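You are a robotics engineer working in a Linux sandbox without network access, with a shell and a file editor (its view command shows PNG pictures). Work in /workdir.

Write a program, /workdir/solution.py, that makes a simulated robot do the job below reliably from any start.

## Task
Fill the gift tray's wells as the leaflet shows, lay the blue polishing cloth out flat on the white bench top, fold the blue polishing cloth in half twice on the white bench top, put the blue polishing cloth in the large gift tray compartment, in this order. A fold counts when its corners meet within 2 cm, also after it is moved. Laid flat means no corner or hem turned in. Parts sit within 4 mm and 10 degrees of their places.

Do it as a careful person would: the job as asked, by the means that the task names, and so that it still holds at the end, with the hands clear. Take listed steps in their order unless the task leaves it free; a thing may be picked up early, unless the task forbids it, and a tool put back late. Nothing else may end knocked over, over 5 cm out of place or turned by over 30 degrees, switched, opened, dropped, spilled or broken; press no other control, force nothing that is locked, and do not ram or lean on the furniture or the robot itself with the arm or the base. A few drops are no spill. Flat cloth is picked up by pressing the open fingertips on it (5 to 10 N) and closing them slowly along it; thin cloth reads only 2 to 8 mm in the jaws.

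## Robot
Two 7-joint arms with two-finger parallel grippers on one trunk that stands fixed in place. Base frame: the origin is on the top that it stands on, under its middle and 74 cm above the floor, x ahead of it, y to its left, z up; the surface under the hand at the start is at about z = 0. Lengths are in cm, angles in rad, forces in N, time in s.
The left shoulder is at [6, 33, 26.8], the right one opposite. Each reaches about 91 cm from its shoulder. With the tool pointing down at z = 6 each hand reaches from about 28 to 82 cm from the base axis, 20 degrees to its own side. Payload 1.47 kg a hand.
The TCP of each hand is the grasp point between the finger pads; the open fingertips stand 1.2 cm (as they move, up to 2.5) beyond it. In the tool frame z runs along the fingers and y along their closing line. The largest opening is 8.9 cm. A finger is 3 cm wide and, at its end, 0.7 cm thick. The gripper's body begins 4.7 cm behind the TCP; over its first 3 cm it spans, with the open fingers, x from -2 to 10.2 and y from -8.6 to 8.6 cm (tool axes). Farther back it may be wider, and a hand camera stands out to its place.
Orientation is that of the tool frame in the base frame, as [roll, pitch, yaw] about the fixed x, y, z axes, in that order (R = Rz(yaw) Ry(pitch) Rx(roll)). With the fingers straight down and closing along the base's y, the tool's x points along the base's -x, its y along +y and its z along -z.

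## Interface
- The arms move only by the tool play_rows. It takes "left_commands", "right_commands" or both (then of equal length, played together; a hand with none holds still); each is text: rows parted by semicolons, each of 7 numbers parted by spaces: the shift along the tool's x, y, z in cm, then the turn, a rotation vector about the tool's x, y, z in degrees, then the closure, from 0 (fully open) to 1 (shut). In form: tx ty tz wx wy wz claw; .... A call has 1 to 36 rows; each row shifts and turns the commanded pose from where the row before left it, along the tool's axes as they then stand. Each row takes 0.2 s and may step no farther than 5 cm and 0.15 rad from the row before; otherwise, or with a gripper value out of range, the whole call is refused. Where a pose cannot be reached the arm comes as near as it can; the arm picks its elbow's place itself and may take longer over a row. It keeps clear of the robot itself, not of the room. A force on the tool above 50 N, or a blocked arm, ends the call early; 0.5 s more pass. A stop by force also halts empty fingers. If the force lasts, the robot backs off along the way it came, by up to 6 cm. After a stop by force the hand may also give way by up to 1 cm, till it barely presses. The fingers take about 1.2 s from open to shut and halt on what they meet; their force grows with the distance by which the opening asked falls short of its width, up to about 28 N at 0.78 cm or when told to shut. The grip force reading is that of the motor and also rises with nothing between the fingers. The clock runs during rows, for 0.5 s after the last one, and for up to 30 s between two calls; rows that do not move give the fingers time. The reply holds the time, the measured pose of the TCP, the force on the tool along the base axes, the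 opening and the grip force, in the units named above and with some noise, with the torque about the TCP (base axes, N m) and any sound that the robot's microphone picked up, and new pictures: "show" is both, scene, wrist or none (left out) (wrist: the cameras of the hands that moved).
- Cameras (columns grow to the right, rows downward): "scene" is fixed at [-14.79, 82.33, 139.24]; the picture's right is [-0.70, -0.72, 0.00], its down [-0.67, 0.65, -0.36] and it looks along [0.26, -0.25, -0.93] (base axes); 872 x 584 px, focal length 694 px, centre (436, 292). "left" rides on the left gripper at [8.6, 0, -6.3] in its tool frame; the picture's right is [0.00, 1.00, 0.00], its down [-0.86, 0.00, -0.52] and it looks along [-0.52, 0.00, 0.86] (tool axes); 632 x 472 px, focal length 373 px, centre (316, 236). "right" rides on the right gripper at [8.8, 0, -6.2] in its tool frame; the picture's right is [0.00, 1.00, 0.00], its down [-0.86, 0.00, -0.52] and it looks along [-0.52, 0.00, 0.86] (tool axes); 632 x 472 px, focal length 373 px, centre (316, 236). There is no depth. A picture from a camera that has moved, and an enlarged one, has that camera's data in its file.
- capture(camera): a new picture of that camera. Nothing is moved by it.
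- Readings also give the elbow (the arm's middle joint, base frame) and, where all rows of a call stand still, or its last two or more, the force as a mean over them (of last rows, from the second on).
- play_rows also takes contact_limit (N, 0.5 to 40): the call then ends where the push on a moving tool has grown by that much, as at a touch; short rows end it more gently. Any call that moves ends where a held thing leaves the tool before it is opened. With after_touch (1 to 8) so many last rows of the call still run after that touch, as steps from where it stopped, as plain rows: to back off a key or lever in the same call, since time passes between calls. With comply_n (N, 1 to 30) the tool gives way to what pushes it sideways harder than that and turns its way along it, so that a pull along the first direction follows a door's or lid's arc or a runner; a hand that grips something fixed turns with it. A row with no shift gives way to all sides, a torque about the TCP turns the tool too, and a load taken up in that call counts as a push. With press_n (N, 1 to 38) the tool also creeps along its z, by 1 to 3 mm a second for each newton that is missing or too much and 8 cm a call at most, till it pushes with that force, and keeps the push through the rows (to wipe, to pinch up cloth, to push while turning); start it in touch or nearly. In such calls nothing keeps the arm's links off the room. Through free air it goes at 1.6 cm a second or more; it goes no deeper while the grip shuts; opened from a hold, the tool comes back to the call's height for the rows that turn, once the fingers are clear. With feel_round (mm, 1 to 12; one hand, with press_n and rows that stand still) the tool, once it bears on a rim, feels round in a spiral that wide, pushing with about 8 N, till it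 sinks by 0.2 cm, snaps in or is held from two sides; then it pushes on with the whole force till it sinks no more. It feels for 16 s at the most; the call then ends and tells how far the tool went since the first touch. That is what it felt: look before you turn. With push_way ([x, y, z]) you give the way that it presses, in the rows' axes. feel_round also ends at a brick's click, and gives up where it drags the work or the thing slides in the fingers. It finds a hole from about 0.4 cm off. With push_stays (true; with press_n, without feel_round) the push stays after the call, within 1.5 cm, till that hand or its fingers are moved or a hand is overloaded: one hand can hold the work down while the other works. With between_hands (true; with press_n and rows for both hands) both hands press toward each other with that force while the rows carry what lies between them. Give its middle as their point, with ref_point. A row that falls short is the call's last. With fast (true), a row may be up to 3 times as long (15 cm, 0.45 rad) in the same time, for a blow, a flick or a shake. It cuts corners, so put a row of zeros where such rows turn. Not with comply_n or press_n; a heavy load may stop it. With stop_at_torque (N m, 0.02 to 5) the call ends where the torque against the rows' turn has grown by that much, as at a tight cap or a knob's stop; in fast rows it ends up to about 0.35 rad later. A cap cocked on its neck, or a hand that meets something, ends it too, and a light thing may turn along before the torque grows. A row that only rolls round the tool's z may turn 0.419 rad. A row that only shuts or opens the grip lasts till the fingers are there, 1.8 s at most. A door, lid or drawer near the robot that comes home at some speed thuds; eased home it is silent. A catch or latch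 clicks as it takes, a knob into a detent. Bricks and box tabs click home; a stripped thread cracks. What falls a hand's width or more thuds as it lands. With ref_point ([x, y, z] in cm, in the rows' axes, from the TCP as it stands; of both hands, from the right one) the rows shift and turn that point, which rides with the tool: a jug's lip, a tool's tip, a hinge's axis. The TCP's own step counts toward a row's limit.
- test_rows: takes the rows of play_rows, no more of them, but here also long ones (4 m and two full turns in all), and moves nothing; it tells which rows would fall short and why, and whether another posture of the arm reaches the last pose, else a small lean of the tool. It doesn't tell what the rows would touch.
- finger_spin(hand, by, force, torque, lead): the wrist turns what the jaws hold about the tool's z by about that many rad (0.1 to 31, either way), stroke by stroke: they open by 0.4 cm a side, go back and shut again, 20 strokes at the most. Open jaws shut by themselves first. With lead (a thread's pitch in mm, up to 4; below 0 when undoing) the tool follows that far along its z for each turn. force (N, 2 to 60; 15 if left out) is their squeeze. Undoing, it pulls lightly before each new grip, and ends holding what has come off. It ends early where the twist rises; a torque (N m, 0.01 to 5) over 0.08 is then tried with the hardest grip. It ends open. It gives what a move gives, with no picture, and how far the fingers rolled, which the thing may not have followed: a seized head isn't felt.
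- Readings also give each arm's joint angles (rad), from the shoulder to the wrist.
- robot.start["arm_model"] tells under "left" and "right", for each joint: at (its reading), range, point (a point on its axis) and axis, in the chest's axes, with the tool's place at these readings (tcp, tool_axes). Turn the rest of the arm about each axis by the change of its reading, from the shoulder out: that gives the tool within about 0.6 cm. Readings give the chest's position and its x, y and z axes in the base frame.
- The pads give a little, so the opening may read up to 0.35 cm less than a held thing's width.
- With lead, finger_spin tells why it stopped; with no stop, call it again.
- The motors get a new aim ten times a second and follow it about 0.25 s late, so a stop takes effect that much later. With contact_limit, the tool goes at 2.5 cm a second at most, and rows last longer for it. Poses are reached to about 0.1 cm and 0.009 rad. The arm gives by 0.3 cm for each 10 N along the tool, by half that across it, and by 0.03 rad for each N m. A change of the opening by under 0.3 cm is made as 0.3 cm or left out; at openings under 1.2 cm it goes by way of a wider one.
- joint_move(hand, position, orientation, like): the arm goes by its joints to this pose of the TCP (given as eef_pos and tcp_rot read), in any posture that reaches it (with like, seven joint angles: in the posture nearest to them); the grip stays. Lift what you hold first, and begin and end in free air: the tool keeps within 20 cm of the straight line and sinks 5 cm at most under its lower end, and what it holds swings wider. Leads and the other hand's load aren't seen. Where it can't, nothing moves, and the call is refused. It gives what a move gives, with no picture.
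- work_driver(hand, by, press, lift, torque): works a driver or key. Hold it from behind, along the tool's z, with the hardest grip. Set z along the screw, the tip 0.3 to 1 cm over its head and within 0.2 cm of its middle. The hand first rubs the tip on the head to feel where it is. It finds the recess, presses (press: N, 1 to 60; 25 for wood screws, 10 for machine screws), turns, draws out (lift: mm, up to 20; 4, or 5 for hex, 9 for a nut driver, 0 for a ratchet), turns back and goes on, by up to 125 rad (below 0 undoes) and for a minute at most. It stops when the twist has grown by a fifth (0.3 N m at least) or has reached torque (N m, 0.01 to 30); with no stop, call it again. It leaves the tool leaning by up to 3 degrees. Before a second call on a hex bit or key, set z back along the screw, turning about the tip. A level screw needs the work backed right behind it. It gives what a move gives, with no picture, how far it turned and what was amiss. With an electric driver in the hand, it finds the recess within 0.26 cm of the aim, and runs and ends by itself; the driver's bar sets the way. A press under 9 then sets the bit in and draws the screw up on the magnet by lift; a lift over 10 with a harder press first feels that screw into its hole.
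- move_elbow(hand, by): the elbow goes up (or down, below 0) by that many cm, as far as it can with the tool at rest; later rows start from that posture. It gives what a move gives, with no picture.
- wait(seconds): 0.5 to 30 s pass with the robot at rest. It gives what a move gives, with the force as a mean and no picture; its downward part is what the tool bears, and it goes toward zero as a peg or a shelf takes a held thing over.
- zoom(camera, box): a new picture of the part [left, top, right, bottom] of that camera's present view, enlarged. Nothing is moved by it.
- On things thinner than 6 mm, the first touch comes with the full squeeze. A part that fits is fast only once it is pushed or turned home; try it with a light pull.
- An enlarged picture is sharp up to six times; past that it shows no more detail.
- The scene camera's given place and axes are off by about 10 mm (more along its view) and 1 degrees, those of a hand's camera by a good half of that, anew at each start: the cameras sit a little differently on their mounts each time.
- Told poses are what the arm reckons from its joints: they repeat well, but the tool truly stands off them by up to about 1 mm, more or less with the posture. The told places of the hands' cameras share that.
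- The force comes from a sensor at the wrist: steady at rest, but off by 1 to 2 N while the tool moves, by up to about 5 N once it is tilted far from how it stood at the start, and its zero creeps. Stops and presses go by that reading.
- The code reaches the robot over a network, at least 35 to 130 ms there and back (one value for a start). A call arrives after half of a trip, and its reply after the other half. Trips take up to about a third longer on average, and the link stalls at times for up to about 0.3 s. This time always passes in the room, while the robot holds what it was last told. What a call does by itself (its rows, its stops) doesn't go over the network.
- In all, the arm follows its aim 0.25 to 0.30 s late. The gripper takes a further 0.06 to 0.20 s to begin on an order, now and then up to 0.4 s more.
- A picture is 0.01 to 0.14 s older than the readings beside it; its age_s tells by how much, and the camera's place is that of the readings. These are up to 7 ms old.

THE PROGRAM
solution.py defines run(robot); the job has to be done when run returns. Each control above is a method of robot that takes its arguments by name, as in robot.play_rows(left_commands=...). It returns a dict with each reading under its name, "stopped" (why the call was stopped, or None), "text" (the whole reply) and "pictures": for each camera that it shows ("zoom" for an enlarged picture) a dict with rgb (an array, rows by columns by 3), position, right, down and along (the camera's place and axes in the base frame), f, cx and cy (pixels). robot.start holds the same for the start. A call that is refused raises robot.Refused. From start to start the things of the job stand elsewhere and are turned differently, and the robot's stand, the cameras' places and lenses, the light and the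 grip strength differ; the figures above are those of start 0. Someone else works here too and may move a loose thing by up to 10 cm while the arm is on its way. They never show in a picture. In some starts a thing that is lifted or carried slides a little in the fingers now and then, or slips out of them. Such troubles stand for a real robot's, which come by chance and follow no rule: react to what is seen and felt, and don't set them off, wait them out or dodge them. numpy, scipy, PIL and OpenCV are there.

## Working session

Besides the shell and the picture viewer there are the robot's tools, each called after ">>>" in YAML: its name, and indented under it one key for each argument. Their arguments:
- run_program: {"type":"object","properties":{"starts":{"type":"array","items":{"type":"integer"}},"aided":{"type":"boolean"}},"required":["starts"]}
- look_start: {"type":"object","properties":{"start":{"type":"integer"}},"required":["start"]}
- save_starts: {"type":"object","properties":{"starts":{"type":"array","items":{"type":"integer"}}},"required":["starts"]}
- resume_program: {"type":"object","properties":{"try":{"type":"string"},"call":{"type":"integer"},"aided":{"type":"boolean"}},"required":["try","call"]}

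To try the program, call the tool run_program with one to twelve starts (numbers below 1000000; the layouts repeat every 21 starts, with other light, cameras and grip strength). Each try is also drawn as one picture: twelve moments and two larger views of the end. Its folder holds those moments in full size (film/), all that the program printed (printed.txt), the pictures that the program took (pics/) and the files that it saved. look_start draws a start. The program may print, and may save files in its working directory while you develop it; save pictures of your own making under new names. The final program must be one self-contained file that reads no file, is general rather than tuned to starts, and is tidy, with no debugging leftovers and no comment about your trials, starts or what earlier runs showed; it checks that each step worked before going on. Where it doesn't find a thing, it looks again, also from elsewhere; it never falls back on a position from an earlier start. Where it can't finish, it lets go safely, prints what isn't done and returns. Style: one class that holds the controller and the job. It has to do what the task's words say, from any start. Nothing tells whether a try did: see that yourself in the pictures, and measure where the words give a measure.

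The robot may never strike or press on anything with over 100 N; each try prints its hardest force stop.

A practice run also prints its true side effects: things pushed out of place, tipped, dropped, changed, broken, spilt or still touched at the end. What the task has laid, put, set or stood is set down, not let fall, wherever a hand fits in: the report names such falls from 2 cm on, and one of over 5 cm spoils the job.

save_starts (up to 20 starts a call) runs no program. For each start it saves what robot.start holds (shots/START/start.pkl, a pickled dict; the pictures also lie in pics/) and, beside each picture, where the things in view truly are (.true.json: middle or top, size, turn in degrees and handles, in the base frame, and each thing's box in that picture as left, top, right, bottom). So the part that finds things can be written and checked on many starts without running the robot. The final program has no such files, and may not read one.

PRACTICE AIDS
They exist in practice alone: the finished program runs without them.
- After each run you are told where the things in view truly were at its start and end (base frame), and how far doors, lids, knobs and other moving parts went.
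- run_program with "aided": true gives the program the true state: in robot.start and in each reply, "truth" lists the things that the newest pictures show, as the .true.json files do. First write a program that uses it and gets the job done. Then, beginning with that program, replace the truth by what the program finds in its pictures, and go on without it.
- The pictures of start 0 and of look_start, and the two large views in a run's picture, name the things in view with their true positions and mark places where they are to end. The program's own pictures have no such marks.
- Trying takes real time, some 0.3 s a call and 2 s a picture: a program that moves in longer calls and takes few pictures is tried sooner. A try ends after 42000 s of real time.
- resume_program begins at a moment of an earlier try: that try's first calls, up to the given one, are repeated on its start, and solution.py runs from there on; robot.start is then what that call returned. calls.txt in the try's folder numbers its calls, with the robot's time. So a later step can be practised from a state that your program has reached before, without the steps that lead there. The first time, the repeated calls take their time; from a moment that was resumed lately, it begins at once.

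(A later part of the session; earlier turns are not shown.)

```bash
cd /workdir && ls && ls runs | tail -30 && wc -l src/*.py && cat mk.sh && cat dev/e45.py
```

```text
__pycache__
dev
l.sh
mk.sh
montage.py
pics
runs
s.sh
shots
solution.py
src
src_077
src_078
src_091
src_094
src_096
src_100
start0
tab.py
tmp
v.sh
096_start60
096_start61
096_start62
097_start60
098_start60
099_start60
100_start63
100_start64
100_start65
100_start66
100_start67
100_start68
100_start69
100_start70
100_start71
100_start72
100_start73
100_start74
101_start63
101_start64
101_start65
101_start66
101_start67
101_start68
101_start69
101_start70
101_start71
101_start72
101_start73
101_start74
   74 src/00_head.py
  126 src/10_geom.py
  276 src/20_vis.py
  201 src/30_core.py
   95 src/40_look.py
  237 src/50_parts.py
  349 src/60_cloth.py
  114 src/70_fold.py
   43 src/80_job.py
 1515 total
cat src/[0-8]*.py dev/dbg.py "$@" > solution.py; python3 -m py_compile solution.py
def tipinfo(j, tag, spots):
    C = np.array(j.robot.things('polishing cloth')[0]['own_corners']) if j.robot.things('polishing cloth') else None
    if C is None: return
    for h, sp in spots.items():
        t = j.tips(h); i = length(C[:,:2]-t[:2]).argmin(); d = turned(C[i,:2]-t[:2], -sp.inward)
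        LOG('TIP', tag, h[0], f'c{i}', 'w %.2f' % j.width(h), 'in %.1f lat %.1f z %.1f' % (*d, C[i,2]))
_p = GiftPacker.pinch
def pinch(j, spots, opening, sweep):
    tipinfo(j, 'pre', spots); r = _p(j, spots, opening, sweep); tipinfo(j, 'nocap', spots)
    for h in spots: j.robot.capture(camera=h)
    tipinfo(j, 'post', spots); return r
GiftPacker.pinch = pinch
def relay(j, cloth, D):
    corners = {}
    for hand, tip in zip(SIDE, corners_of(cloth)[:1:-1]):
        f = corner_flaw(cloth, tip.inward+180); f.xy = f.xy + (f.lack - np.clip(f.lack, 0, 1.5))*toward(f.inward); corners[hand] = f
    LOG('RELAY', D, *['%.1f' % c.lack for c in corners.values()])
    if j.bite(corners, {hand: LANE[2] - 90 - 45 * SIDE[hand] for hand in SIDE}, D): j.lay_by_hem()
@guarded
def run(robot):
    s, j = begin(robot); j.clutter = {}; trace('hang', 'bite')
    D = [2.2, 2.6, 3.3, 4.3, 2.2, 2.6][int(robot.start['pictures']['scene']['rgb'].sum()) % 6]; print('D', D)
    j.find_bearings(); j.fill_wells(); j.go_home(LEFT); del j.clutter['cloth']; LOG('FILLED'); n = 0
    for k in range(9):
        j.stand_back(); cloth = j.see_cloth(); c = corners_of(cloth); f = frame_of(cloth)
        if cloth.area > 0.85*CLOTH_SIDE**2: short(j, f)
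        if n == 6 or k == 8: break
        with suppress(RuntimeError):
            if cloth.area > 0.49 * CLOTH_SIDE ** 2 and length(c[2].xy - c[3].xy) > 18: n += 1; relay(j, cloth, D)
            else: j.open_out(cloth)
    j.robot.capture(camera=RIGHT)
```

```bash
cd /workdir && cat src/60_cloth.py
```

```text
    # ------------------------------------------------------------------ handling cloth

    def see_cloth(self, hand=LEFT, whole=True, first=()):
        """The cloth's shape, from as many views as it takes to see some or the whole of it."""
        known, cloth = 0, None
        self.go_home(hand)
        for view in self.look_from(hand, np.array([*first, *LOOKOUTS[hand]], float)):
            cells, places = cloth_cells(view)
            known = np.where(known == 0, np.sign(cells), known)
            mask = largest_patch(cv2.morphologyEx(np.uint8(known > 0), cv2.MORPH_OPEN, np.ones((3, 3))))
            unseen = (cv2.dilate(mask, np.ones((9, 9))) > 0) & cv2.erode(np.uint8(known == 0), np.ones((3, 3)))
            cloth = shape_of(mask, places) if mask.sum() > 3000 else None
            if cloth and not (whole and unseen.any()):
                break
        self.go_home(hand)
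        if cloth is None:
            raise RuntimeError("the cloth wasn't found")
        return cloth

    def tips(self, hand):
        """The hand's pose, with the place of its shut fingertips for that of the TCP."""
        pose = self.pose(hand)
        return np.r_[pose[:3] + fingertip(0.2) * axes_of(pose)[:, 2], pose[3:]]

    def steer(self, hands, waypoints, step=2.5, opening=None):
        """Lead the fingertips through waypoints (one per hand in each), turning and leaning the wrists as the room demands."""
        def rated(tips):
            poses = [[tip_pose(tip, max(tip[2], 0.1 + 0.025 * length(tip[4:])), tip[3], tip[4:], opening or self.width(hand))
                      for hand, tip in zip(hands, pair)] for pair in tips]
            paths = dict(zip(hands, self.steps([np.array([*map(self.pose, hands)]), *np.array(poses)], step).swapaxes(0, 1)))
            margins = self.margins(paths, opening)
            cost = (np.maximum(0.4 - margins, 0) ** 2).sum() + 0.01 * abs(tips - waypoints).sum()
            return SimpleNamespace(tips=tips, paths=paths, cost=cost, least=margins.min())

        best = rated(np.array(waypoints))
        for _ in range(400):
            if best.least > 0:
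                break
            tips = best.tips.copy()
            tips[self.random.integers(len(tips)), self.random.integers(len(hands)), 3:] += self.random.normal(0, [2, 4, 4])
            best = min(best, rated(tips), key=lambda option: option.cost)
        if best.least < -0.8:
            raise RuntimeError("no room to move the cloth")
        self.follow(best.paths, opening)

    def touch_down(self, tips, yaws, depth, opening, stroke, hover=4.5):
        """Set the fingertips on tips of the cloth, the inner finger this deep in, with room for an inward stroke."""
        ways = {}
        for hand, tip in tips.items():
            inward = toward(tip.inward)
            xy = tip.xy + (depth - opening / 2) * inward
            lows = [self.unwound(hand, tip_pose(xy, 0.9, tip.inward + turn, width=opening)) for turn in (-90, 90, -100, -110, -70)]
            plans = [[tip_pose(xy, hover, low[3], low[4:] + lean, opening), low, shifted(low, stroke * inward, -0.7)]
                     for low in lows for lean in [(0, 0), (-12, 0), (-22, 4), (9, -5)]]
            costs = [abs(wrap(low[3] - yaws[hand])) / 30 + abs(wrap(low[3] - tip.inward, 90)) / 10 for _, low, _ in plans]
            ways[hand] = self.best_way(hand, plans, opening, costs=np.array(costs), least=-0.7)[:2]
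            self.travel(hand, ways[hand][0], opening)
        self.play({hand: np.linspace(*way, int(1.6 * hover))[1:] for hand, way in ways.items()}, contact_limit=4)
        self.play({hand: np.linspace(way[1], shifted(way[1], z=-1.5), 6) for hand, way in ways.items()}, contact_limit=3)

    def pinch(self, spots, opening, sweep):
        """Press on the bench and close the fingers slowly, moving inward by this share of what they close."""
        openings = np.r_[[opening] * 3, np.arange(opening, 1.1, -0.4), 0, 0, 0]
        sweeps = sweep * (opening - np.r_[opening, openings[:-1]])
        self.play({hand: [shifted(self.pose(hand), by * toward(spot.inward)) for by in sweeps] for hand, spot in spots.items()},
                  openings, press_n=8)
        return self.holds_cloth(spots)

    def bite(self, tips, yaws, depth=3.3, hover=4.5):
        """Pinch up the very edge of the cloth: the outer finger sweeps it against the inner.

        Tells whether all hands hold some; if not, all let go again.
        """
        opening = depth + 1.3
        self.touch_down(tips, yaws, depth, opening, opening / 2, hover)
        if self.pinch(tips, opening, 0.5):
            return True
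        self.lay_edge({hand: tip.inward + 180 for hand, tip in tips.items()})
        return False

    def holds_cloth(self, hands):
        return min(map(self.width, hands)) > 0.08

    def lift_off(self, hands):
        """Raise the fingers, leaning the wrists homeward and so away from the sill."""
        starts = {hand: self.tips(hand) for hand in hands}
        self.steer(hands, [[pose_at(start, max(z, start[2]), start[3], start[4:] + lean * unit(HOME[hand][:2] - start[:2]))
                            for hand, start in starts.items()] for z, lean in [(1.5, 0), (2.5, 10), (5.0, 18)]])

    def lay_edge(self, outwards):
        """Let go of the tips and nudge them over outward, then stroke out the crease that the pinch has left."""
        starts = {hand: self.tips(hand) for hand in outwards}
        self.play({hand: [self.pose(hand)] * 2 for hand in outwards}, 4.0)
        self.steer(outwards, [[pose_at(starts[hand][:2] + out * toward(way), z, starts[hand][3]) for hand, way in outwards.items()]
                              for out, z in [(2.5, 1.3), (2.5, 2.0), (-1.5, 2.0)]], 0.8)
        with suppress(RuntimeError):
            self.stroke({hand: SimpleNamespace(xy=starts[hand][:2] + 3.8 * toward(way), inward=way + 180) for hand, way in outwards.items()})
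        self.lift_off(outwards)

    def stroke(self, tips, depth=6.0):
        """Hold the cloth down with the inner finger while the outer one, opening, skims over the tip."""
        openings = np.r_[[1.3] * 5, np.arange(1.3, depth + 0.5, 0.4), [depth + 0.5] * 3]
        asides, paths = np.array([0, 3, -3, 6, -6]), {}
        for hand, tip in tips.items():
            inward, yaw = toward(tip.inward), self.pose(hand)[3]
            ways = [[tip_pose(tip.xy + (depth - opening / 2) * inward, z, yaw + wrap(tip.inward + 90 - yaw, 180),
                              turned([np.degrees(0.25 / (opening + 0.7)), aside], tip.inward), opening)
                     for z, opening in [(1.6, 1.3), (0.75, 1.3), *((0.35, opening) for opening in openings)]] for aside in asides]
            paths[hand] = self.best_way(hand, ways, 4.0, costs=0.5 * abs(asides), least=-0.7)
        self.follow({hand: [*np.linspace(self.pose(hand), path[0], 6), *np.linspace(*path[:2], 4)] for hand, path in paths.items()}, 1.3)
        self.play({hand: path[2:] for hand, path in paths.items()}, openings, press_n=4)

    def release(self, hands):
        self.play({hand: [self.pose(hand)] for hand in hands}, 4.5)
        self.lift_off(hands)

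    # ------------------------------------------------------------------ spreading the cloth

    @staticmethod
    def abreast(along, z, apart, yaws, splay=0.0, back=0.0):
        """Fingertip poses side by side in the lane, with yaws counted from it and the wrists leaning apart and back."""
        middle = min(0.0, 12 - apart / 2) * (along > 0)
        return [pose_at(in_lane(along, middle + side * apart / 2), z, LANE[2] + yaw, turned([-back, side * splay], LANE[2]))
                for side, yaw in zip(SIDE.values(), yaws)]

    def hands_apart(self):
        return length(self.tips(LEFT)[:3] - self.tips(RIGHT)[:3])

    def hang(self, yaws, most):
        """Lift the cloth over the near end of the lane and draw it taut, this far at most. Gives its width there."""
        apart = np.clip(self.hands_apart() - 3, 17.0, 20.0)
        lift = [[raised(self.tips(hand), 3.0) for hand in SIDE], self.abreast(-7, 14, apart, yaws, 20)]
        self.steer(SIDE, lift * (self.tips(LEFT)[2] < 14).item() + [self.abreast(-16, 29, apart, yaws, 30)])
        for hand in SIDE:
            if self.twist(hand) > 0.9:
                self.now.update(self.robot.move_elbow(hand=hand, by=30))
        way, gains = toward(LANE[2] + 90), np.arange(0.0, (most - apart) / 2, 0.2)
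        taut = self.play({hand: [shifted(self.pose(hand), SIDE[hand] * gain * way) for gain in gains] for hand in SIDE}, contact_limit=2.0)
        if not self.holds_cloth(SIDE):
            raise RuntimeError("the cloth slipped out of the fingers")
        return self.hands_apart() - 1.0 * taut

    def draw_out(self, cloth):
        """Let the cloth hang from one tip and lay it out lengthwise, so that a corner trails behind."""
        tips = [tip_of(cloth, cloth.outline @ toward(angle)) for angle in range(0, 360, 30)]
        tips.sort(key=lambda tip: max(0, abs(length(tip.xy - SHOULDER[LEFT][:2]) - 33) - 9) - length(tip.xy - cloth.middle) + self.random.normal())
        self.travel(RIGHT, PARKED)
        for tip in tips:
            with suppress(RuntimeError):
                self.bite({LEFT: tip}, {LEFT: -120}, hover=7.5)
                break
        if self.opening[LEFT] > 0:
            raise RuntimeError("the cloth couldn't be pinched")
        yaw = LANE[2] - 70
        self.steer([LEFT], [[raised(self.tips(LEFT), 9)], [pose_at((31, 37), 42, yaw)], [pose_at((30, 6), 42, yaw)]], 3.5)
        self.steer([LEFT], [[pose_at(xy, z, yaw)] for xy, z in [((30, 9), 36), ((32, 42), 4), ((32.5, 48), 1)]])

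    def take_trailing_corner(self, hand, yaw, depths, reach):
        for depth in depths:
            cloth = self.see_cloth(hand, whole=False)
            if self.bite({hand: tip_of(cloth, reach(cloth.outline))}, {hand: yaw}, depth, 6.0):
                return
        raise RuntimeError("a corner of the cloth couldn't be pinched")

    def lay_by_hem(self, hanging=(-90, -90), landing=(-45, -135)):
        """With two neighbouring corners in hand, let the cloth hang and lay it down the lane."""
        apart = self.hang(hanging, 26.0)
        way = [(-14, 26, 0, 30), (-9, 22, 0, 30), (0, 12, 0.25, 25), (7, 5, 0.7, 12), (10.8, 2, 1, 0)]
        self.steer(SIDE, [self.abreast(along, z, apart - share, np.add(hanging, share * np.subtract(landing, hanging)), splay)
                          for along, z, share, splay in way])
        self.lay_edge({hand: LANE[2] + yaw + 90 for hand, yaw in zip(SIDE, landing)})

    def open_out(self, cloth):
        """Find two neighbouring corners by letting the cloth hang, and lay it out from them.

        Hung from any point, its lowest point is a corner; hung from both, it is a neighbour of that corner.
        """
        self.draw_out(cloth)
        self.take_trailing_corner(RIGHT, -170, (3.5, 4.2, 4.9), lambda outline: length(outline - self.tips(LEFT)[:2]))
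        yaws = (-70, -120)
        apart = self.hang(yaws, 29.0)
        self.steer(SIDE, [self.abreast(along, z, apart, yaws, splay, back)
                          for along, z, splay, back in [(-15, 20, 25, 0), (1, 7, 10, 10), (14, 1, 0, 20)]])
        self.release([LEFT])
        self.take_trailing_corner(LEFT, LANE[2] - 90, (3.3, 3.8, 4.4), lambda outline: -outline @ toward(LANE[2]))
        self.lay_by_hem((-90, -180), (-45, -180))

    def stand_back(self):
        """Lay any cloth that is held down the lane, and go home."""
        holding = [hand for hand in SIDE if self.opening[hand] == 0]
        if any(self.tips(hand)[2] > 4 for hand in holding):
            ends = dict(zip(SIDE, self.abreast(9, 2, np.clip(self.hands_apart() - 2, 17, 24), (-70, -130))))
            self.steer(holding, [[ends[hand] for hand in holding]])
        if holding:
            self.release(holding)
        low = [hand for hand in SIDE if self.tips(hand)[2] < 3.0]
        if low:
            self.lift_off(low)
        for hand in (RIGHT, LEFT):
            self.go_home(hand)

    def lay_again(self, cloth):
        """Take the two near corners, which trailed last time, and lay the cloth out from them."""
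        corners = dict(zip(SIDE, corners_of(cloth)[:1:-1]))
        if self.bite(corners, {hand: LANE[2] - 90 - 45 * SIDE[hand] for hand in SIDE}):
            self.lay_by_hem()

    @contextmanager
    def hand_at(self, hand, flaw):
        """Bring a hand in low from the middle of the lane, so as to pass under the sill, and take it back the same way."""
        self.go_home(OTHER[hand])
        if self.twist(hand) > 0.7:
            self.go_home(hand)
        hub, start, end = in_lane(-1.5), *(flaw.xy + inside * toward(flaw.inward) for inside in (7.7, 3.0))
        stops = [(xy, z, lean_to_reach(xy) * (hand == LEFT)) for xy, z in [(hub, 4), (hub, 2), (start, 1), (end, 0)]]
        yaws = [self.unwound(hand, pose_at(start, 0, flaw.inward + turn))[3] for turn in (-90, 90)]
        above = self.best_way(hand, [[tip_pose(xy, z, yaw, lean) for xy, z, lean in stops] for yaw in yaws], 1.3)[0]
        self.travel(hand, above, 1.3)
        way = [[pose_at(hub, 2.4, above[3])], [pose_at(start, 2.0, above[3], stops[2][2])]]
        self.steer([hand], way)
        try:
            yield
        finally:
            self.steer([hand], [*way[::-1], [pose_at(hub, 5.0, above[3], 18 * unit(HOME[hand][:2] - hub))]], opening=1.3)

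    def stroke_out(self, hand, flaw):
        """Unroll a flap that lies on top of the cloth, or as much of it as the fingers span."""
        self.stroke({hand: SimpleNamespace(xy=flaw.xy + max(0, 2 * flaw.lack - 6.6) * toward(flaw.inward), inward=flaw.inward)}, 8.3)
        self.steer([hand], [[raised(self.tips(hand), 2.9)]])

    def smooth_hems(self, cloth):
        """Stroke each turned-in hem of the opened cloth for as long as that helps. Gives its new shape."""
        for turn in (0, 90, -90):
            before = np.inf
            while cloth.area > 0.8 * CLOTH_SIDE ** 2:
                flaws = hem_flaws(cloth, turn)
                lack = sum(flaw.lack for flaw in flaws)
                if not 0 < lack < 0.75 * before:
                    break
                for flaw in flaws:
                    hand = RIGHT if max(flaw.xy + 4 * toward(flaw.inward)) < 30 else LEFT
                    with suppress(RuntimeError), self.hand_at(hand, flaw):
                        self.stroke_out(hand, flaw)
                self.stand_back()
                before, cloth = lack, self.see_cloth()
        return cloth

    def along_diagonal(self, corner, places, opening=None):
        """Lead the left fingertips, closing along a corner's diagonal, through places of [depth, height] on it."""
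        yaw = self.pose(LEFT)[3] + wrap(corner.inward + 90 - self.pose(LEFT)[3], 180)
        spots = [(corner.xy + depth * toward(corner.inward), z) for depth, z in places]
        self.steer([LEFT], [[pose_at(xy, z, yaw, lean_to_reach(xy))] for xy, z in spots], 1.2, opening)

    def see_corner(self, corner):
        """Look at a corner from close by: across its tip for what it lacks, and from farther in for the tip's height."""
        sights = []
        for depth in (3.0, 0.4):
            self.along_diagonal(corner, [(corner.lack + depth, 2.3)] * 2, 7.5)
            view = self.look(LEFT)
            cells, places = top_view(view, view.blue * view.clear, self.pose(LEFT)[:2], 7, 0.0, 0.05)
            mask = largest_patch(cv2.morphologyEx(np.uint8(cells > 0.15), cv2.MORPH_OPEN, np.ones((3, 3))))
            if not mask.any():
                raise RuntimeError("the cloth's corner wasn't where it had been seen")
            seen = corner_flaw(shape_of(mask, places), corner.inward + 180)
            sights.append([seen.xy @ toward(seen.inward) + seen.lack, view.origin[:2] @ toward(seen.inward)])
        parallax, baseline = np.diff(sights, axis=0)[0]
        seen.height = view.origin[2] * parallax / max(parallax - baseline, 1.0)
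        return seen

    def uncurl(self, corner):
        """Take a raised tip by its faces and turn it over like a page, which bends its crease the other way."""
        depth = np.interp(corner.lack, [1.1, 2.0], [0.3, 1.6])
        self.along_diagonal(corner, [(depth, 2.3)] * 4 + [(depth, 0.6)], 3.4)
        openings = np.r_[np.arange(3.4, 1.1, -0.4), 0, 0, 0]
        sweeps = 1.7 - np.r_[3.4, openings[:-1]] / 2
        self.play({LEFT: [shifted(self.pose(LEFT), by * toward(corner.inward)) for by in sweeps]}, openings)
        if self.holds_cloth([LEFT]):
            self.along_diagonal(corner, [(3, 2), (10, 2.4), *[(11, 0.5)] * 3, (10, 2.4), (3, 2), (2.2, 1.6)])
        self.grip(LEFT, 3.4)
        self.along_diagonal(corner, [(2.2, 2.3)])

    def sharpen(self, corner):
        """Stroke out a turned corner and uncurl a raised one. Gives what it lacks in the end."""
        with suppress(RuntimeError), self.hand_at(LEFT, corner):
            corner = self.see_corner(corner)
            for _ in range(3):
                before = corner.lack
                if corner.lack > (1.35 if corner.height > 0.75 else 0.85):
                    self.stroke_out(LEFT, corner)
                    corner = self.see_corner(corner)
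                if 0.45 < corner.lack < 2.2 and corner.height > (0.75 if corner.lack > 0.75 else 1.25):
                    self.uncurl(corner)
                    corner = self.see_corner(corner)
                if corner.lack > before - 0.15:
                    break
        return corner.lack

    def lies_low(self, corner, tolerance):
        """Whether a corner is neither turned in nor raised, so that it won't catch on the bench in the fold."""
        with suppress(RuntimeError), self.hand_at(LEFT, corner):
            corner = self.see_corner(corner)
            return max(corner.lack, corner.height - 0.15) < tolerance
        return False

    def fold_reach(self, frame):
        """How far from the flat cloth's middle the left hand has room to pinch it for the fold; None if it has none."""
        for reach in FOLD_GRIP - np.array([0.0, 0.7, 1.4]):
            pinch = tip_pose(frame.middle + turned([0, reach], frame.heading), 0.2, frame.heading - 90)
            if self.margin({LEFT: [pinch, pinch]}, 4.0) > 0.2:
                return reach
        return None

    def lies_flat(self, cloth, tolerance):
        """Whether the cloth lies square and at its full size in the lane, with room for the hands to fold it."""
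        frame = frame_of(cloth)
        lack = max([frame.stray - 1.0, *(flaw.lack for turn in (0, 90, 180, 270) for flaw in hem_flaws(cloth, turn))])
        in_place = length(frame.middle - LANE[:2]) < 5.0 and self.fold_reach(frame) is not None
        return in_place and lack < tolerance + 0.6 and frame.skew < 2.2

    def finish_off(self, cloth, tolerance):
        """Put right the hems and corners of the opened cloth. Tells whether it then lies flat."""
        cloth = self.smooth_hems(cloth)
        left, right = corners_of(cloth)[:2]
        corners = [corner_flaw(cloth, heading(left.xy - right.xy) + turn) for turn in (-45, -135, 45, 135)]
        if max([self.sharpen(corner) for corner in corners[:2]]) > tolerance + 0.15:
            return False
        return self.lies_flat(self.see_cloth(), tolerance) and all(self.lies_low(corner, tolerance) for corner in corners[2:])

    def spread_cloth(self):
        """Work the cloth until it lies flat in the lane, and give its frame."""
        layings = 0
        for tolerance in self.tolerances:
            self.stand_back()
            cloth = self.see_cloth()
            if cloth.area > 0.8 * CLOTH_SIDE ** 2:
                flat = self.finish_off(cloth, tolerance)
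                self.stand_back()
                cloth = self.see_cloth()
                if flat and self.lies_flat(cloth, tolerance):
                    return frame_of(cloth)
            corners = corners_of(cloth)
            opened = cloth.area > 0.49 * CLOTH_SIDE ** 2 and length(corners[2].xy - corners[3].xy) > 18
            layings = layings + 1 if opened and layings < (9 if cloth.area > 0.9 * CLOTH_SIDE ** 2 else 3) else 0
            try:
                (self.lay_again if layings else self.open_out)(cloth)
            except RuntimeError:
                layings *= 3
        raise RuntimeError("the cloth couldn't be laid flat")
```

```bash
cd /workdir && cat src/00_head.py src/70_fold.py src/80_job.py
```

```text
"""Pack a gift set: seat six parts in the tray, then spread, fold and stow the cloth.

Lengths are in cm and angles in degrees. A hand pose is the vector
[x, y, z, yaw, lean_x, lean_y]: yaw is the heading that the hand's camera looks along,
and lean is the way and the angle by which the wrist leans from upright.
"""
from contextlib import contextmanager, suppress
from types import SimpleNamespace

import cv2
import numpy as np
from scipy.optimize import least_squares
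from scipy.spatial.transform import Rotation

STEPS = ["filling the wells", "laying the cloth out flat", "folding it twice", "putting it in the large compartment"]

# The robot.
LEFT, RIGHT = "left", "right"
OTHER = {LEFT: RIGHT, RIGHT: LEFT}
SHOULDER = {LEFT: np.array([6.0, 33.0, 26.8]), RIGHT: np.array([6.0, -33.0, 26.8])}
LINKS = np.array([[0, 0, 0], [0, 0, 0], [0, 0, 29.3], [5.25, 0, 0], [-7.75, 0, 34.26], [0, 0, 0], [-7.6, 0, 9.7], [0, 0, 14.98]])
JOINT_SENSE = {LEFT: np.array([-1, 1, -1, 1, -1, 1, -1]), RIGHT: np.ones(7)}
JOINT_RANGE = np.array([[-3.0, -2.0, -3.0, 0.6, -3.0, -1.6, -2.9], [3.0, 2.0, 3.0, 3.15, 3.0, 3.0, 2.9]])
ARM_SPHERES = [  # link, centre in that link's frame, radius
    [3, 0, -2, 0, 7.5], [3, -7.75, -2, 1.3, 6.0], [3, -7.75, 0, 8.3, 5.2], [3, -7.75, 0, 12, 5.0],
    [4, 0, 0, -19, 5.0], [4, 0, -1, -16, 4.8], [4, 0, -2, -13, 4.8], [4, 0, -3.5, -10, 4.7], [4, 0, -5, -7, 4.6],
    [4, 0, -5, -3.5, 4.6], [4, 0, -5, 0, 4.6], [5, 0, 0, 0, 4.8], [5, -3.8, 0, 0, 4.6],
    [7, 0, 0, -27, 4.4], [7, 0, 0, -23.5, 4.4], [7, 0, 0, -20, 4.4], [7, 0, 0, -16, 4.4],
    [7, 0, -2, -11, 4.0], [7, 0, 2, -11, 4.0], [7, 5.5, 0, -10, 1.5], [7, 8.7, 0, -6.3, 2.3], [7, 10, 0, -8.4, 2.4]]
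OPEN = 8.9

# The fixed room: walls and the window sill that overhangs the bench.
BACK_WALL_X, SIDE_WALL_Y, FRONT_EDGE_X = 63.6, 103.0, -4.4
SILL = np.array([[42.0, -200.0, 36.3], [70.0, 29.7, 39.6]])

# The leaflet's dark drawings, as [leftward, up its slope] from the middle of its foot.
LEAFLET_SLOPE = np.array([0.454, 0.0, 0.891])
LEAFLET_DRAWINGS = np.array([[[11.5, 12.9], [4.4, 11.0], [8.5, 1.5], [15.8, 4.0]],
                             [[-6.8, 11.7], [-13.1, 11.7], [-13.1, 1.3], [-6.8, 1.3]],
                             [[14.3, 24.2], [8.7, 22.8], [12.2, 14.6], [17.8, 16.2]]])

# The tray, in its own frame: x points from the large compartment to the wells.
TRAY_HALF, TRAY_RIM, FOAM_TOP, TRAY_FLOOR = np.array([16.25, 10.0]), 2.2, 1.52, 0.45
COMPARTMENT = np.array([-6.25, 0.0])

# The leaflet's plan in the order of its steps: the part, its well's middle and half its width.
WELLS = [SimpleNamespace(kind=kind, xy=np.array(xy), half=half) for kind, xy, half in [
    ("brooch", (12.7, -6.4), 1.87), ("phial", (12.7, 0.0), 1.37), ("pot", (12.7, 6.4), 2.1),
    ("thimble", (6.6, 0.0), 1.04), ("ring", (6.6, 6.4), 2.1), ("ring", (6.6, -6.4), 2.1)]]

# Each part's size, and the [z, radius] outlines of its coloured piece and of the rest, where that may bound the colour.
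PARTS = {kind: SimpleNamespace(width=width, height=height, profile=profile, rest=rest) for kind, width, height, profile, rest in [
    ("brooch", 3.6, 2.5, [[2.38, 1.2], [2.53, 1.11]], None),
    ("phial", 2.6, 5.2, [[0.0, 1.05], [3.2, 1.27]], [[3.82, 0.92], [5.1, 0.95]]),
    ("pot", 4.0, 3.1, [[2.0, 1.87], [2.58, 1.95]], None),
    ("thimble", 2.0, 2.7, [[-0.2, 0.84], [2.3, 0.82]], None),
    ("ring", 4.0, 2.8, [[2.52, 2.01], [2.6, 2.01]], [[0.05, 2.0], [2.6, 2.01]])]}
GRASP_HEIGHT, CARRY_LIFT = 1.2, 4.6

# Where the hands wait and look from, and how far aside they go to look again.
HOME = {LEFT: np.array([32.0, 58.0, 24.0, -135.0, 0.0, 0.0]), RIGHT: np.array([27.0, -4.0, 26.0, -120.0, 0.0, 0.0])}
PARKED = np.array([30.0, -30.0, 24.0, -150.0, 0.0, 0.0])
SURVEY_POSES = [[22, 70, 32, 0, -22, 0], [32, 52, 34, -90, 0, -18], [20, 83, 34, -90, 0, -18]]
NUDGES = [(0.0, 0.0), (-5.0, -9.0), (6.0, -3.0)]

# The cloth is worked in the lane: the strip of bench, as [x, y, heading], that both hands reach.
CLOTH_SIDE, FOLD_GRIP, OVERHANG = 28.7, 11.5, 3.0
CORNER_SIDE = 2.3  # how far off its middle, toward its loose corners, the folded cloth is gripped
FLAT_TOLERANCES = np.linspace(0.65, 1.15, 24)  # what a flat corner may lack, in each round of spreading
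CLOTH_TRIES = 4
LANE = np.array([34.7, 25.0, -24.0])
SIDE = {LEFT: 1, RIGHT: -1}
LOOKOUTS = {LEFT: [[32, 22, 44, -114, -9, -19], [41, 38, 44, -114, -7, -15], [24, 62, 40, -90, 0, -16], [8, 72, 40, -90, 0, 0]],
            RIGHT: [[29, 23, 28, -90, 0, -10], [29, 12, 26, -255, 0, 0]]}

    # ------------------------------------------------------------------ folding and stowing the cloth

    def fold_lengthwise(self, frame):
        """Pinch up the cloth along its middle so that it hangs double, and draw it down with its hems trailing."""
        way = heading([1, -1, -1, 1] @ frame.corners) - 90
        reaches = {LEFT: self.fold_reach(frame), RIGHT: -FOLD_GRIP}
        apart = reaches[LEFT] - reaches[RIGHT]
        spots = {hand: SimpleNamespace(xy=frame.middle + turned([0, reach], way), inward=way) for hand, reach in reaches.items()}
        self.touch_down(spots, dict.fromkeys(SIDE, way - 90), 2.0, 4.0, 0.0)
        if not self.pinch(spots, 4.0, 0.0):
            raise RuntimeError("the cloth's middle couldn't be pinched")
        self.steer(SIDE, [[raised(self.tips(hand), 3.0) for hand in SIDE], self.abreast(4, 10, apart, (-90, -90), 5)], 1.8)
        arc = [(9.5, 14.5, 8, 14), (8.5, 13, 8, 13), (3.5, 11.6, 8, 10), (-1.5, 10, 8, 10), (-5.3, 7, 10, 15), (-8, 3.5, 15, 17), (-9.3, 1.2, 17, 20)]
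        self.steer(SIDE, [self.abreast(along, z, apart, (-90, -90), splay, back) for along, z, splay, back in arc], 1.5)
        self.slip_off(SIDE, -toward(LANE[2]), 1.0)

    def slide(self, *places):
        """Press on the folded cloth and slide it through places of [x, y, heading of its leading side]."""
        def pressing(x, y, lead):
            lean = np.interp(length([x, y] - SHOULDER[LEFT][:2]), [15, 28], [25, 0])
            return tip_pose((x, y), 0.3 + 1.5 * np.sin(np.radians(lean)), lead - 270, lean * toward(lead - 90), 5.0)

        flat = self.steps([pose_at(place, 0, place[2]) for place in [*places[:1] * 4, *places]], 2.0, 5.0)
        path = np.array([pressing(*pose[[0, 1, 3]]) for pose in flat])
        if self.margin({LEFT: path}, 5.0) < -0.7:
            raise RuntimeError("no room to slide the cloth")
        self.travel(LEFT, shifted(path[0], z=2.0), 5.0)
        self.lower(LEFT, path[0][2] - 0.6, 3, 0.25)
        self.play({LEFT: shifted(path, z=self.pose(LEFT)[2] - path[0][2])}, press_n=7)
        self.play({LEFT: [shifted(self.pose(LEFT), z=z) for z in (0.7, 1.5, 1.5, 1.5)]})
        self.lift_off([LEFT])

    def see_folded(self, folds, about, xy=None):
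        """The frame of the cloth, which should lie folded so many times, lengthwise along about this heading."""
        close = [pose_at(np.add(xy, [0, aside]), 32, -90, (0, lean)) for aside, lean in [(7, -10), (11, 0)] if xy is not None]
        frame = frame_of(self.see_cloth(first=close), about)
        if frame.stray > 2.5 or abs(frame.sides - CLOTH_SIDE / np.array([2, folds, 2, folds])).max() > 2.5:
            raise RuntimeError("the cloth isn't folded neatly")
        return frame

    def slide_to_edge(self, frame):
        """Slide the folded cloth between the arm's foot and the tray, till its frame's near side overhangs the bench.

        Gives the middles of that side and of the opposite one.
        """
        foot = SHOULDER[LEFT][1] + 6.3
        y = min(foot + 11.0, (foot + min(self.on_tray([-16.25, -10.0])[1], self.on_tray([-5.0, -10.0])[1])) / 2)
        size = frame.sides[1::2].mean()
        for tried in range(6):
            far, way = frame.corners[:2].mean(0), toward(frame.heading)
            spot, goal = np.r_[far - (size - 7) * way, frame.heading + 180], [FRONT_EDGE_X - OVERHANG + 7, y, 180]
            if (abs(spot - goal) < np.array([0.5, 1.5, 5]) * (1 + tried / 4)).all():
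                return far - size * way, far
            places = [[31, 38, 95], [22, y - 6, 140], [17, y - 2, 165], [13, y, 180]] if spot[0] > 27 else [goal]
            self.slide(spot, *places)
            frame = self.see_folded(round(CLOTH_SIDE / size), 0, (places[-1][0] + size / 2 - 4, y))
        raise RuntimeError("the cloth couldn't be slid to the edge")

    def take_overhang(self, y):
        """Grip the overhanging cloth by its faces, flat enough to clamp all its layers. Gives the place of the grip."""
        def beside(out, aside, z, lean):
            return tip_pose((FRONT_EDGE_X - out, y + aside), z, -90, (-lean, 0))

        self.travel(LEFT, beside(7.5, 0, 8, 60), 6.0)
        for aside, z in [(0, 0.1), (-1.2, -0.6), (0.8, 0.7), (-2.3, 0.1), (-0.5, -0.9)]:
            self.move(LEFT, beside(7.5, aside, 1.0, 78))
            self.play({LEFT: self.steps([self.pose(LEFT), beside(0.7, aside, z, 78)], 1.0)}, contact_limit=4)
            self.grip(LEFT, 0.0, 6)
            self.grip(LEFT, 0.0, 2)
            if self.holds_cloth([LEFT]) and self.width(LEFT) < 0.6:
                return self.tips(LEFT)[:2]
            self.grip(LEFT, 6.0)
        self.move(LEFT, beside(7.5, 0, 1.0, 78), beside(7.5, 0, 8, 60))
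        raise RuntimeError("the overhanging cloth couldn't be gripped")

    def fold_across(self, near, far):
        """Lay the doubled cloth's overhanging end on its other end."""
        start = self.take_overhang(near[1] + CORNER_SIDE)
        change = far + (start - near) * [-1, 1] - [0.3, 0] - start
        arc = [(0.06, 3.5, -60), (0.24, 8, -35), (0.5, 9.5, -5), (0.8, 7.3, 22), (1, 3.8, 40), (1, 1.6, 45)]
        self.steer([LEFT], [[pose_at(start + share * change, z, -90, (lean, 1.5 * z - 2))] for share, z, lean in arc], 1.8)
        self.slip_off([LEFT], toward(0), 1.0)
        self.pat(far + [[-1.8, 0], [-1.8, 5.2]])

    def slip_off(self, hands, out, rise):
        """Open the leaning hands a little, and draw their lower fingers out from under the cloth."""
        ways = []
        for pose in map(self.pose, hands):
            across = axes_of(pose)[:, 1]
            freed = pose + np.r_[0.9 * np.sign(across[2]) * across, 0, 0, 0]
            ways.append([pose, pose, freed, freed, shifted(freed, 3.2 * out, rise), shifted(freed, 4.2 * out, 5.5)])
        self.follow(dict(zip(hands, self.steps(np.swapaxes(ways, 0, 1), 0.7).swapaxes(0, 1))), 1.8)

    def pat(self, places):
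        """Press the folded cloth's layers together at these places."""
        for xy in places:
            above = tip_pose(xy, 5.0, -90)
            self.travel(LEFT, above, 1.3)
            self.lower(LEFT, above[2] - 4.7, 3, 0.3)
            self.move(LEFT, above)

    def lay_in_tray(self, near):
        """Lift the cloth by its overhanging back, and draw it down into the compartment with its corners trailing."""
        y = self.take_overhang(near[1] + CORNER_SIDE)[1]
        self.move(LEFT, tip_pose((-3, y), 6, -90, (-55, 0)), tip_pose((2, y + 3), 14, -90, (-20, 14)), pose_at((7, 62), 21, -90), step=2.5)
        out = toward(self.tray[2] + 180)
        arc = [(8, 1, 18.5, 0), (9.3, 1, 13.6, 0), (8.8, 1, 12.3, 0), (5, 0.8, 11.4, 5), (1, 0.4, 10.2, 20),
               (-3, -0.1, 7.6, 35), (-5.4, -0.5, 4.5, 38), (-6, -0.7, 2, 38)]
        way = [tip_pose(self.on_tray(COMPARTMENT + [x, y - near[1] + aside]), z, self.tray[2] - 90, lean * out) for x, aside, z, lean in arc]
        self.move(LEFT, way[0])
        self.move(LEFT, *way[1:], step=1.5)
        self.slip_off([LEFT], out, 3.0)
        self.pat(self.on_tray(COMPARTMENT + [[-6.3, -4], [-6.3, 4], [4, 4.7]]))

    # ------------------------------------------------------------------ the job

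    def pack_cloth(self):
        """One go at the cloth's three steps, each checked by eye."""
        self.done = 1
        frame = self.spread_cloth()
        self.done = 2
        self.fold_lengthwise(frame)
        self.stand_back()
        near, far = self.slide_to_edge(self.see_folded(1, LANE[2] - 90))
        self.fold_across(near, far)
        frame = self.see_folded(2, 0, far - [5, 0])
        self.done = 3
        self.survey()
        self.lay_in_tray(self.slide_to_edge(frame)[0])
        frame = self.see_folded(2, self.tray[2], self.on_tray(COMPARTMENT))
        if length(frame.middle - self.on_tray(COMPARTMENT)) > 3.5:
            raise RuntimeError("the cloth doesn't lie within the compartment")
        self.done = 4

    def work(self):
        self.find_bearings()
        self.fill_wells()
        self.go_home(LEFT)
        del self.clutter["cloth"]
        for _ in range(CLOTH_TRIES - 1):
            with suppress(RuntimeError):
                return self.pack_cloth()
        self.pack_cloth()

    def run(self):
        """Do the job; where it can't be finished, let go safely and tell what isn't done."""
        try:
            self.work()
        except Exception as trouble:
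            print(f"Stopped, because {trouble}. Not done: {'; '.join(STEPS[self.done:])}.")
            with suppress(RuntimeError, self.robot.Refused):
                self.stand_back()


def run(robot):
    GiftPacker(robot).run()
```

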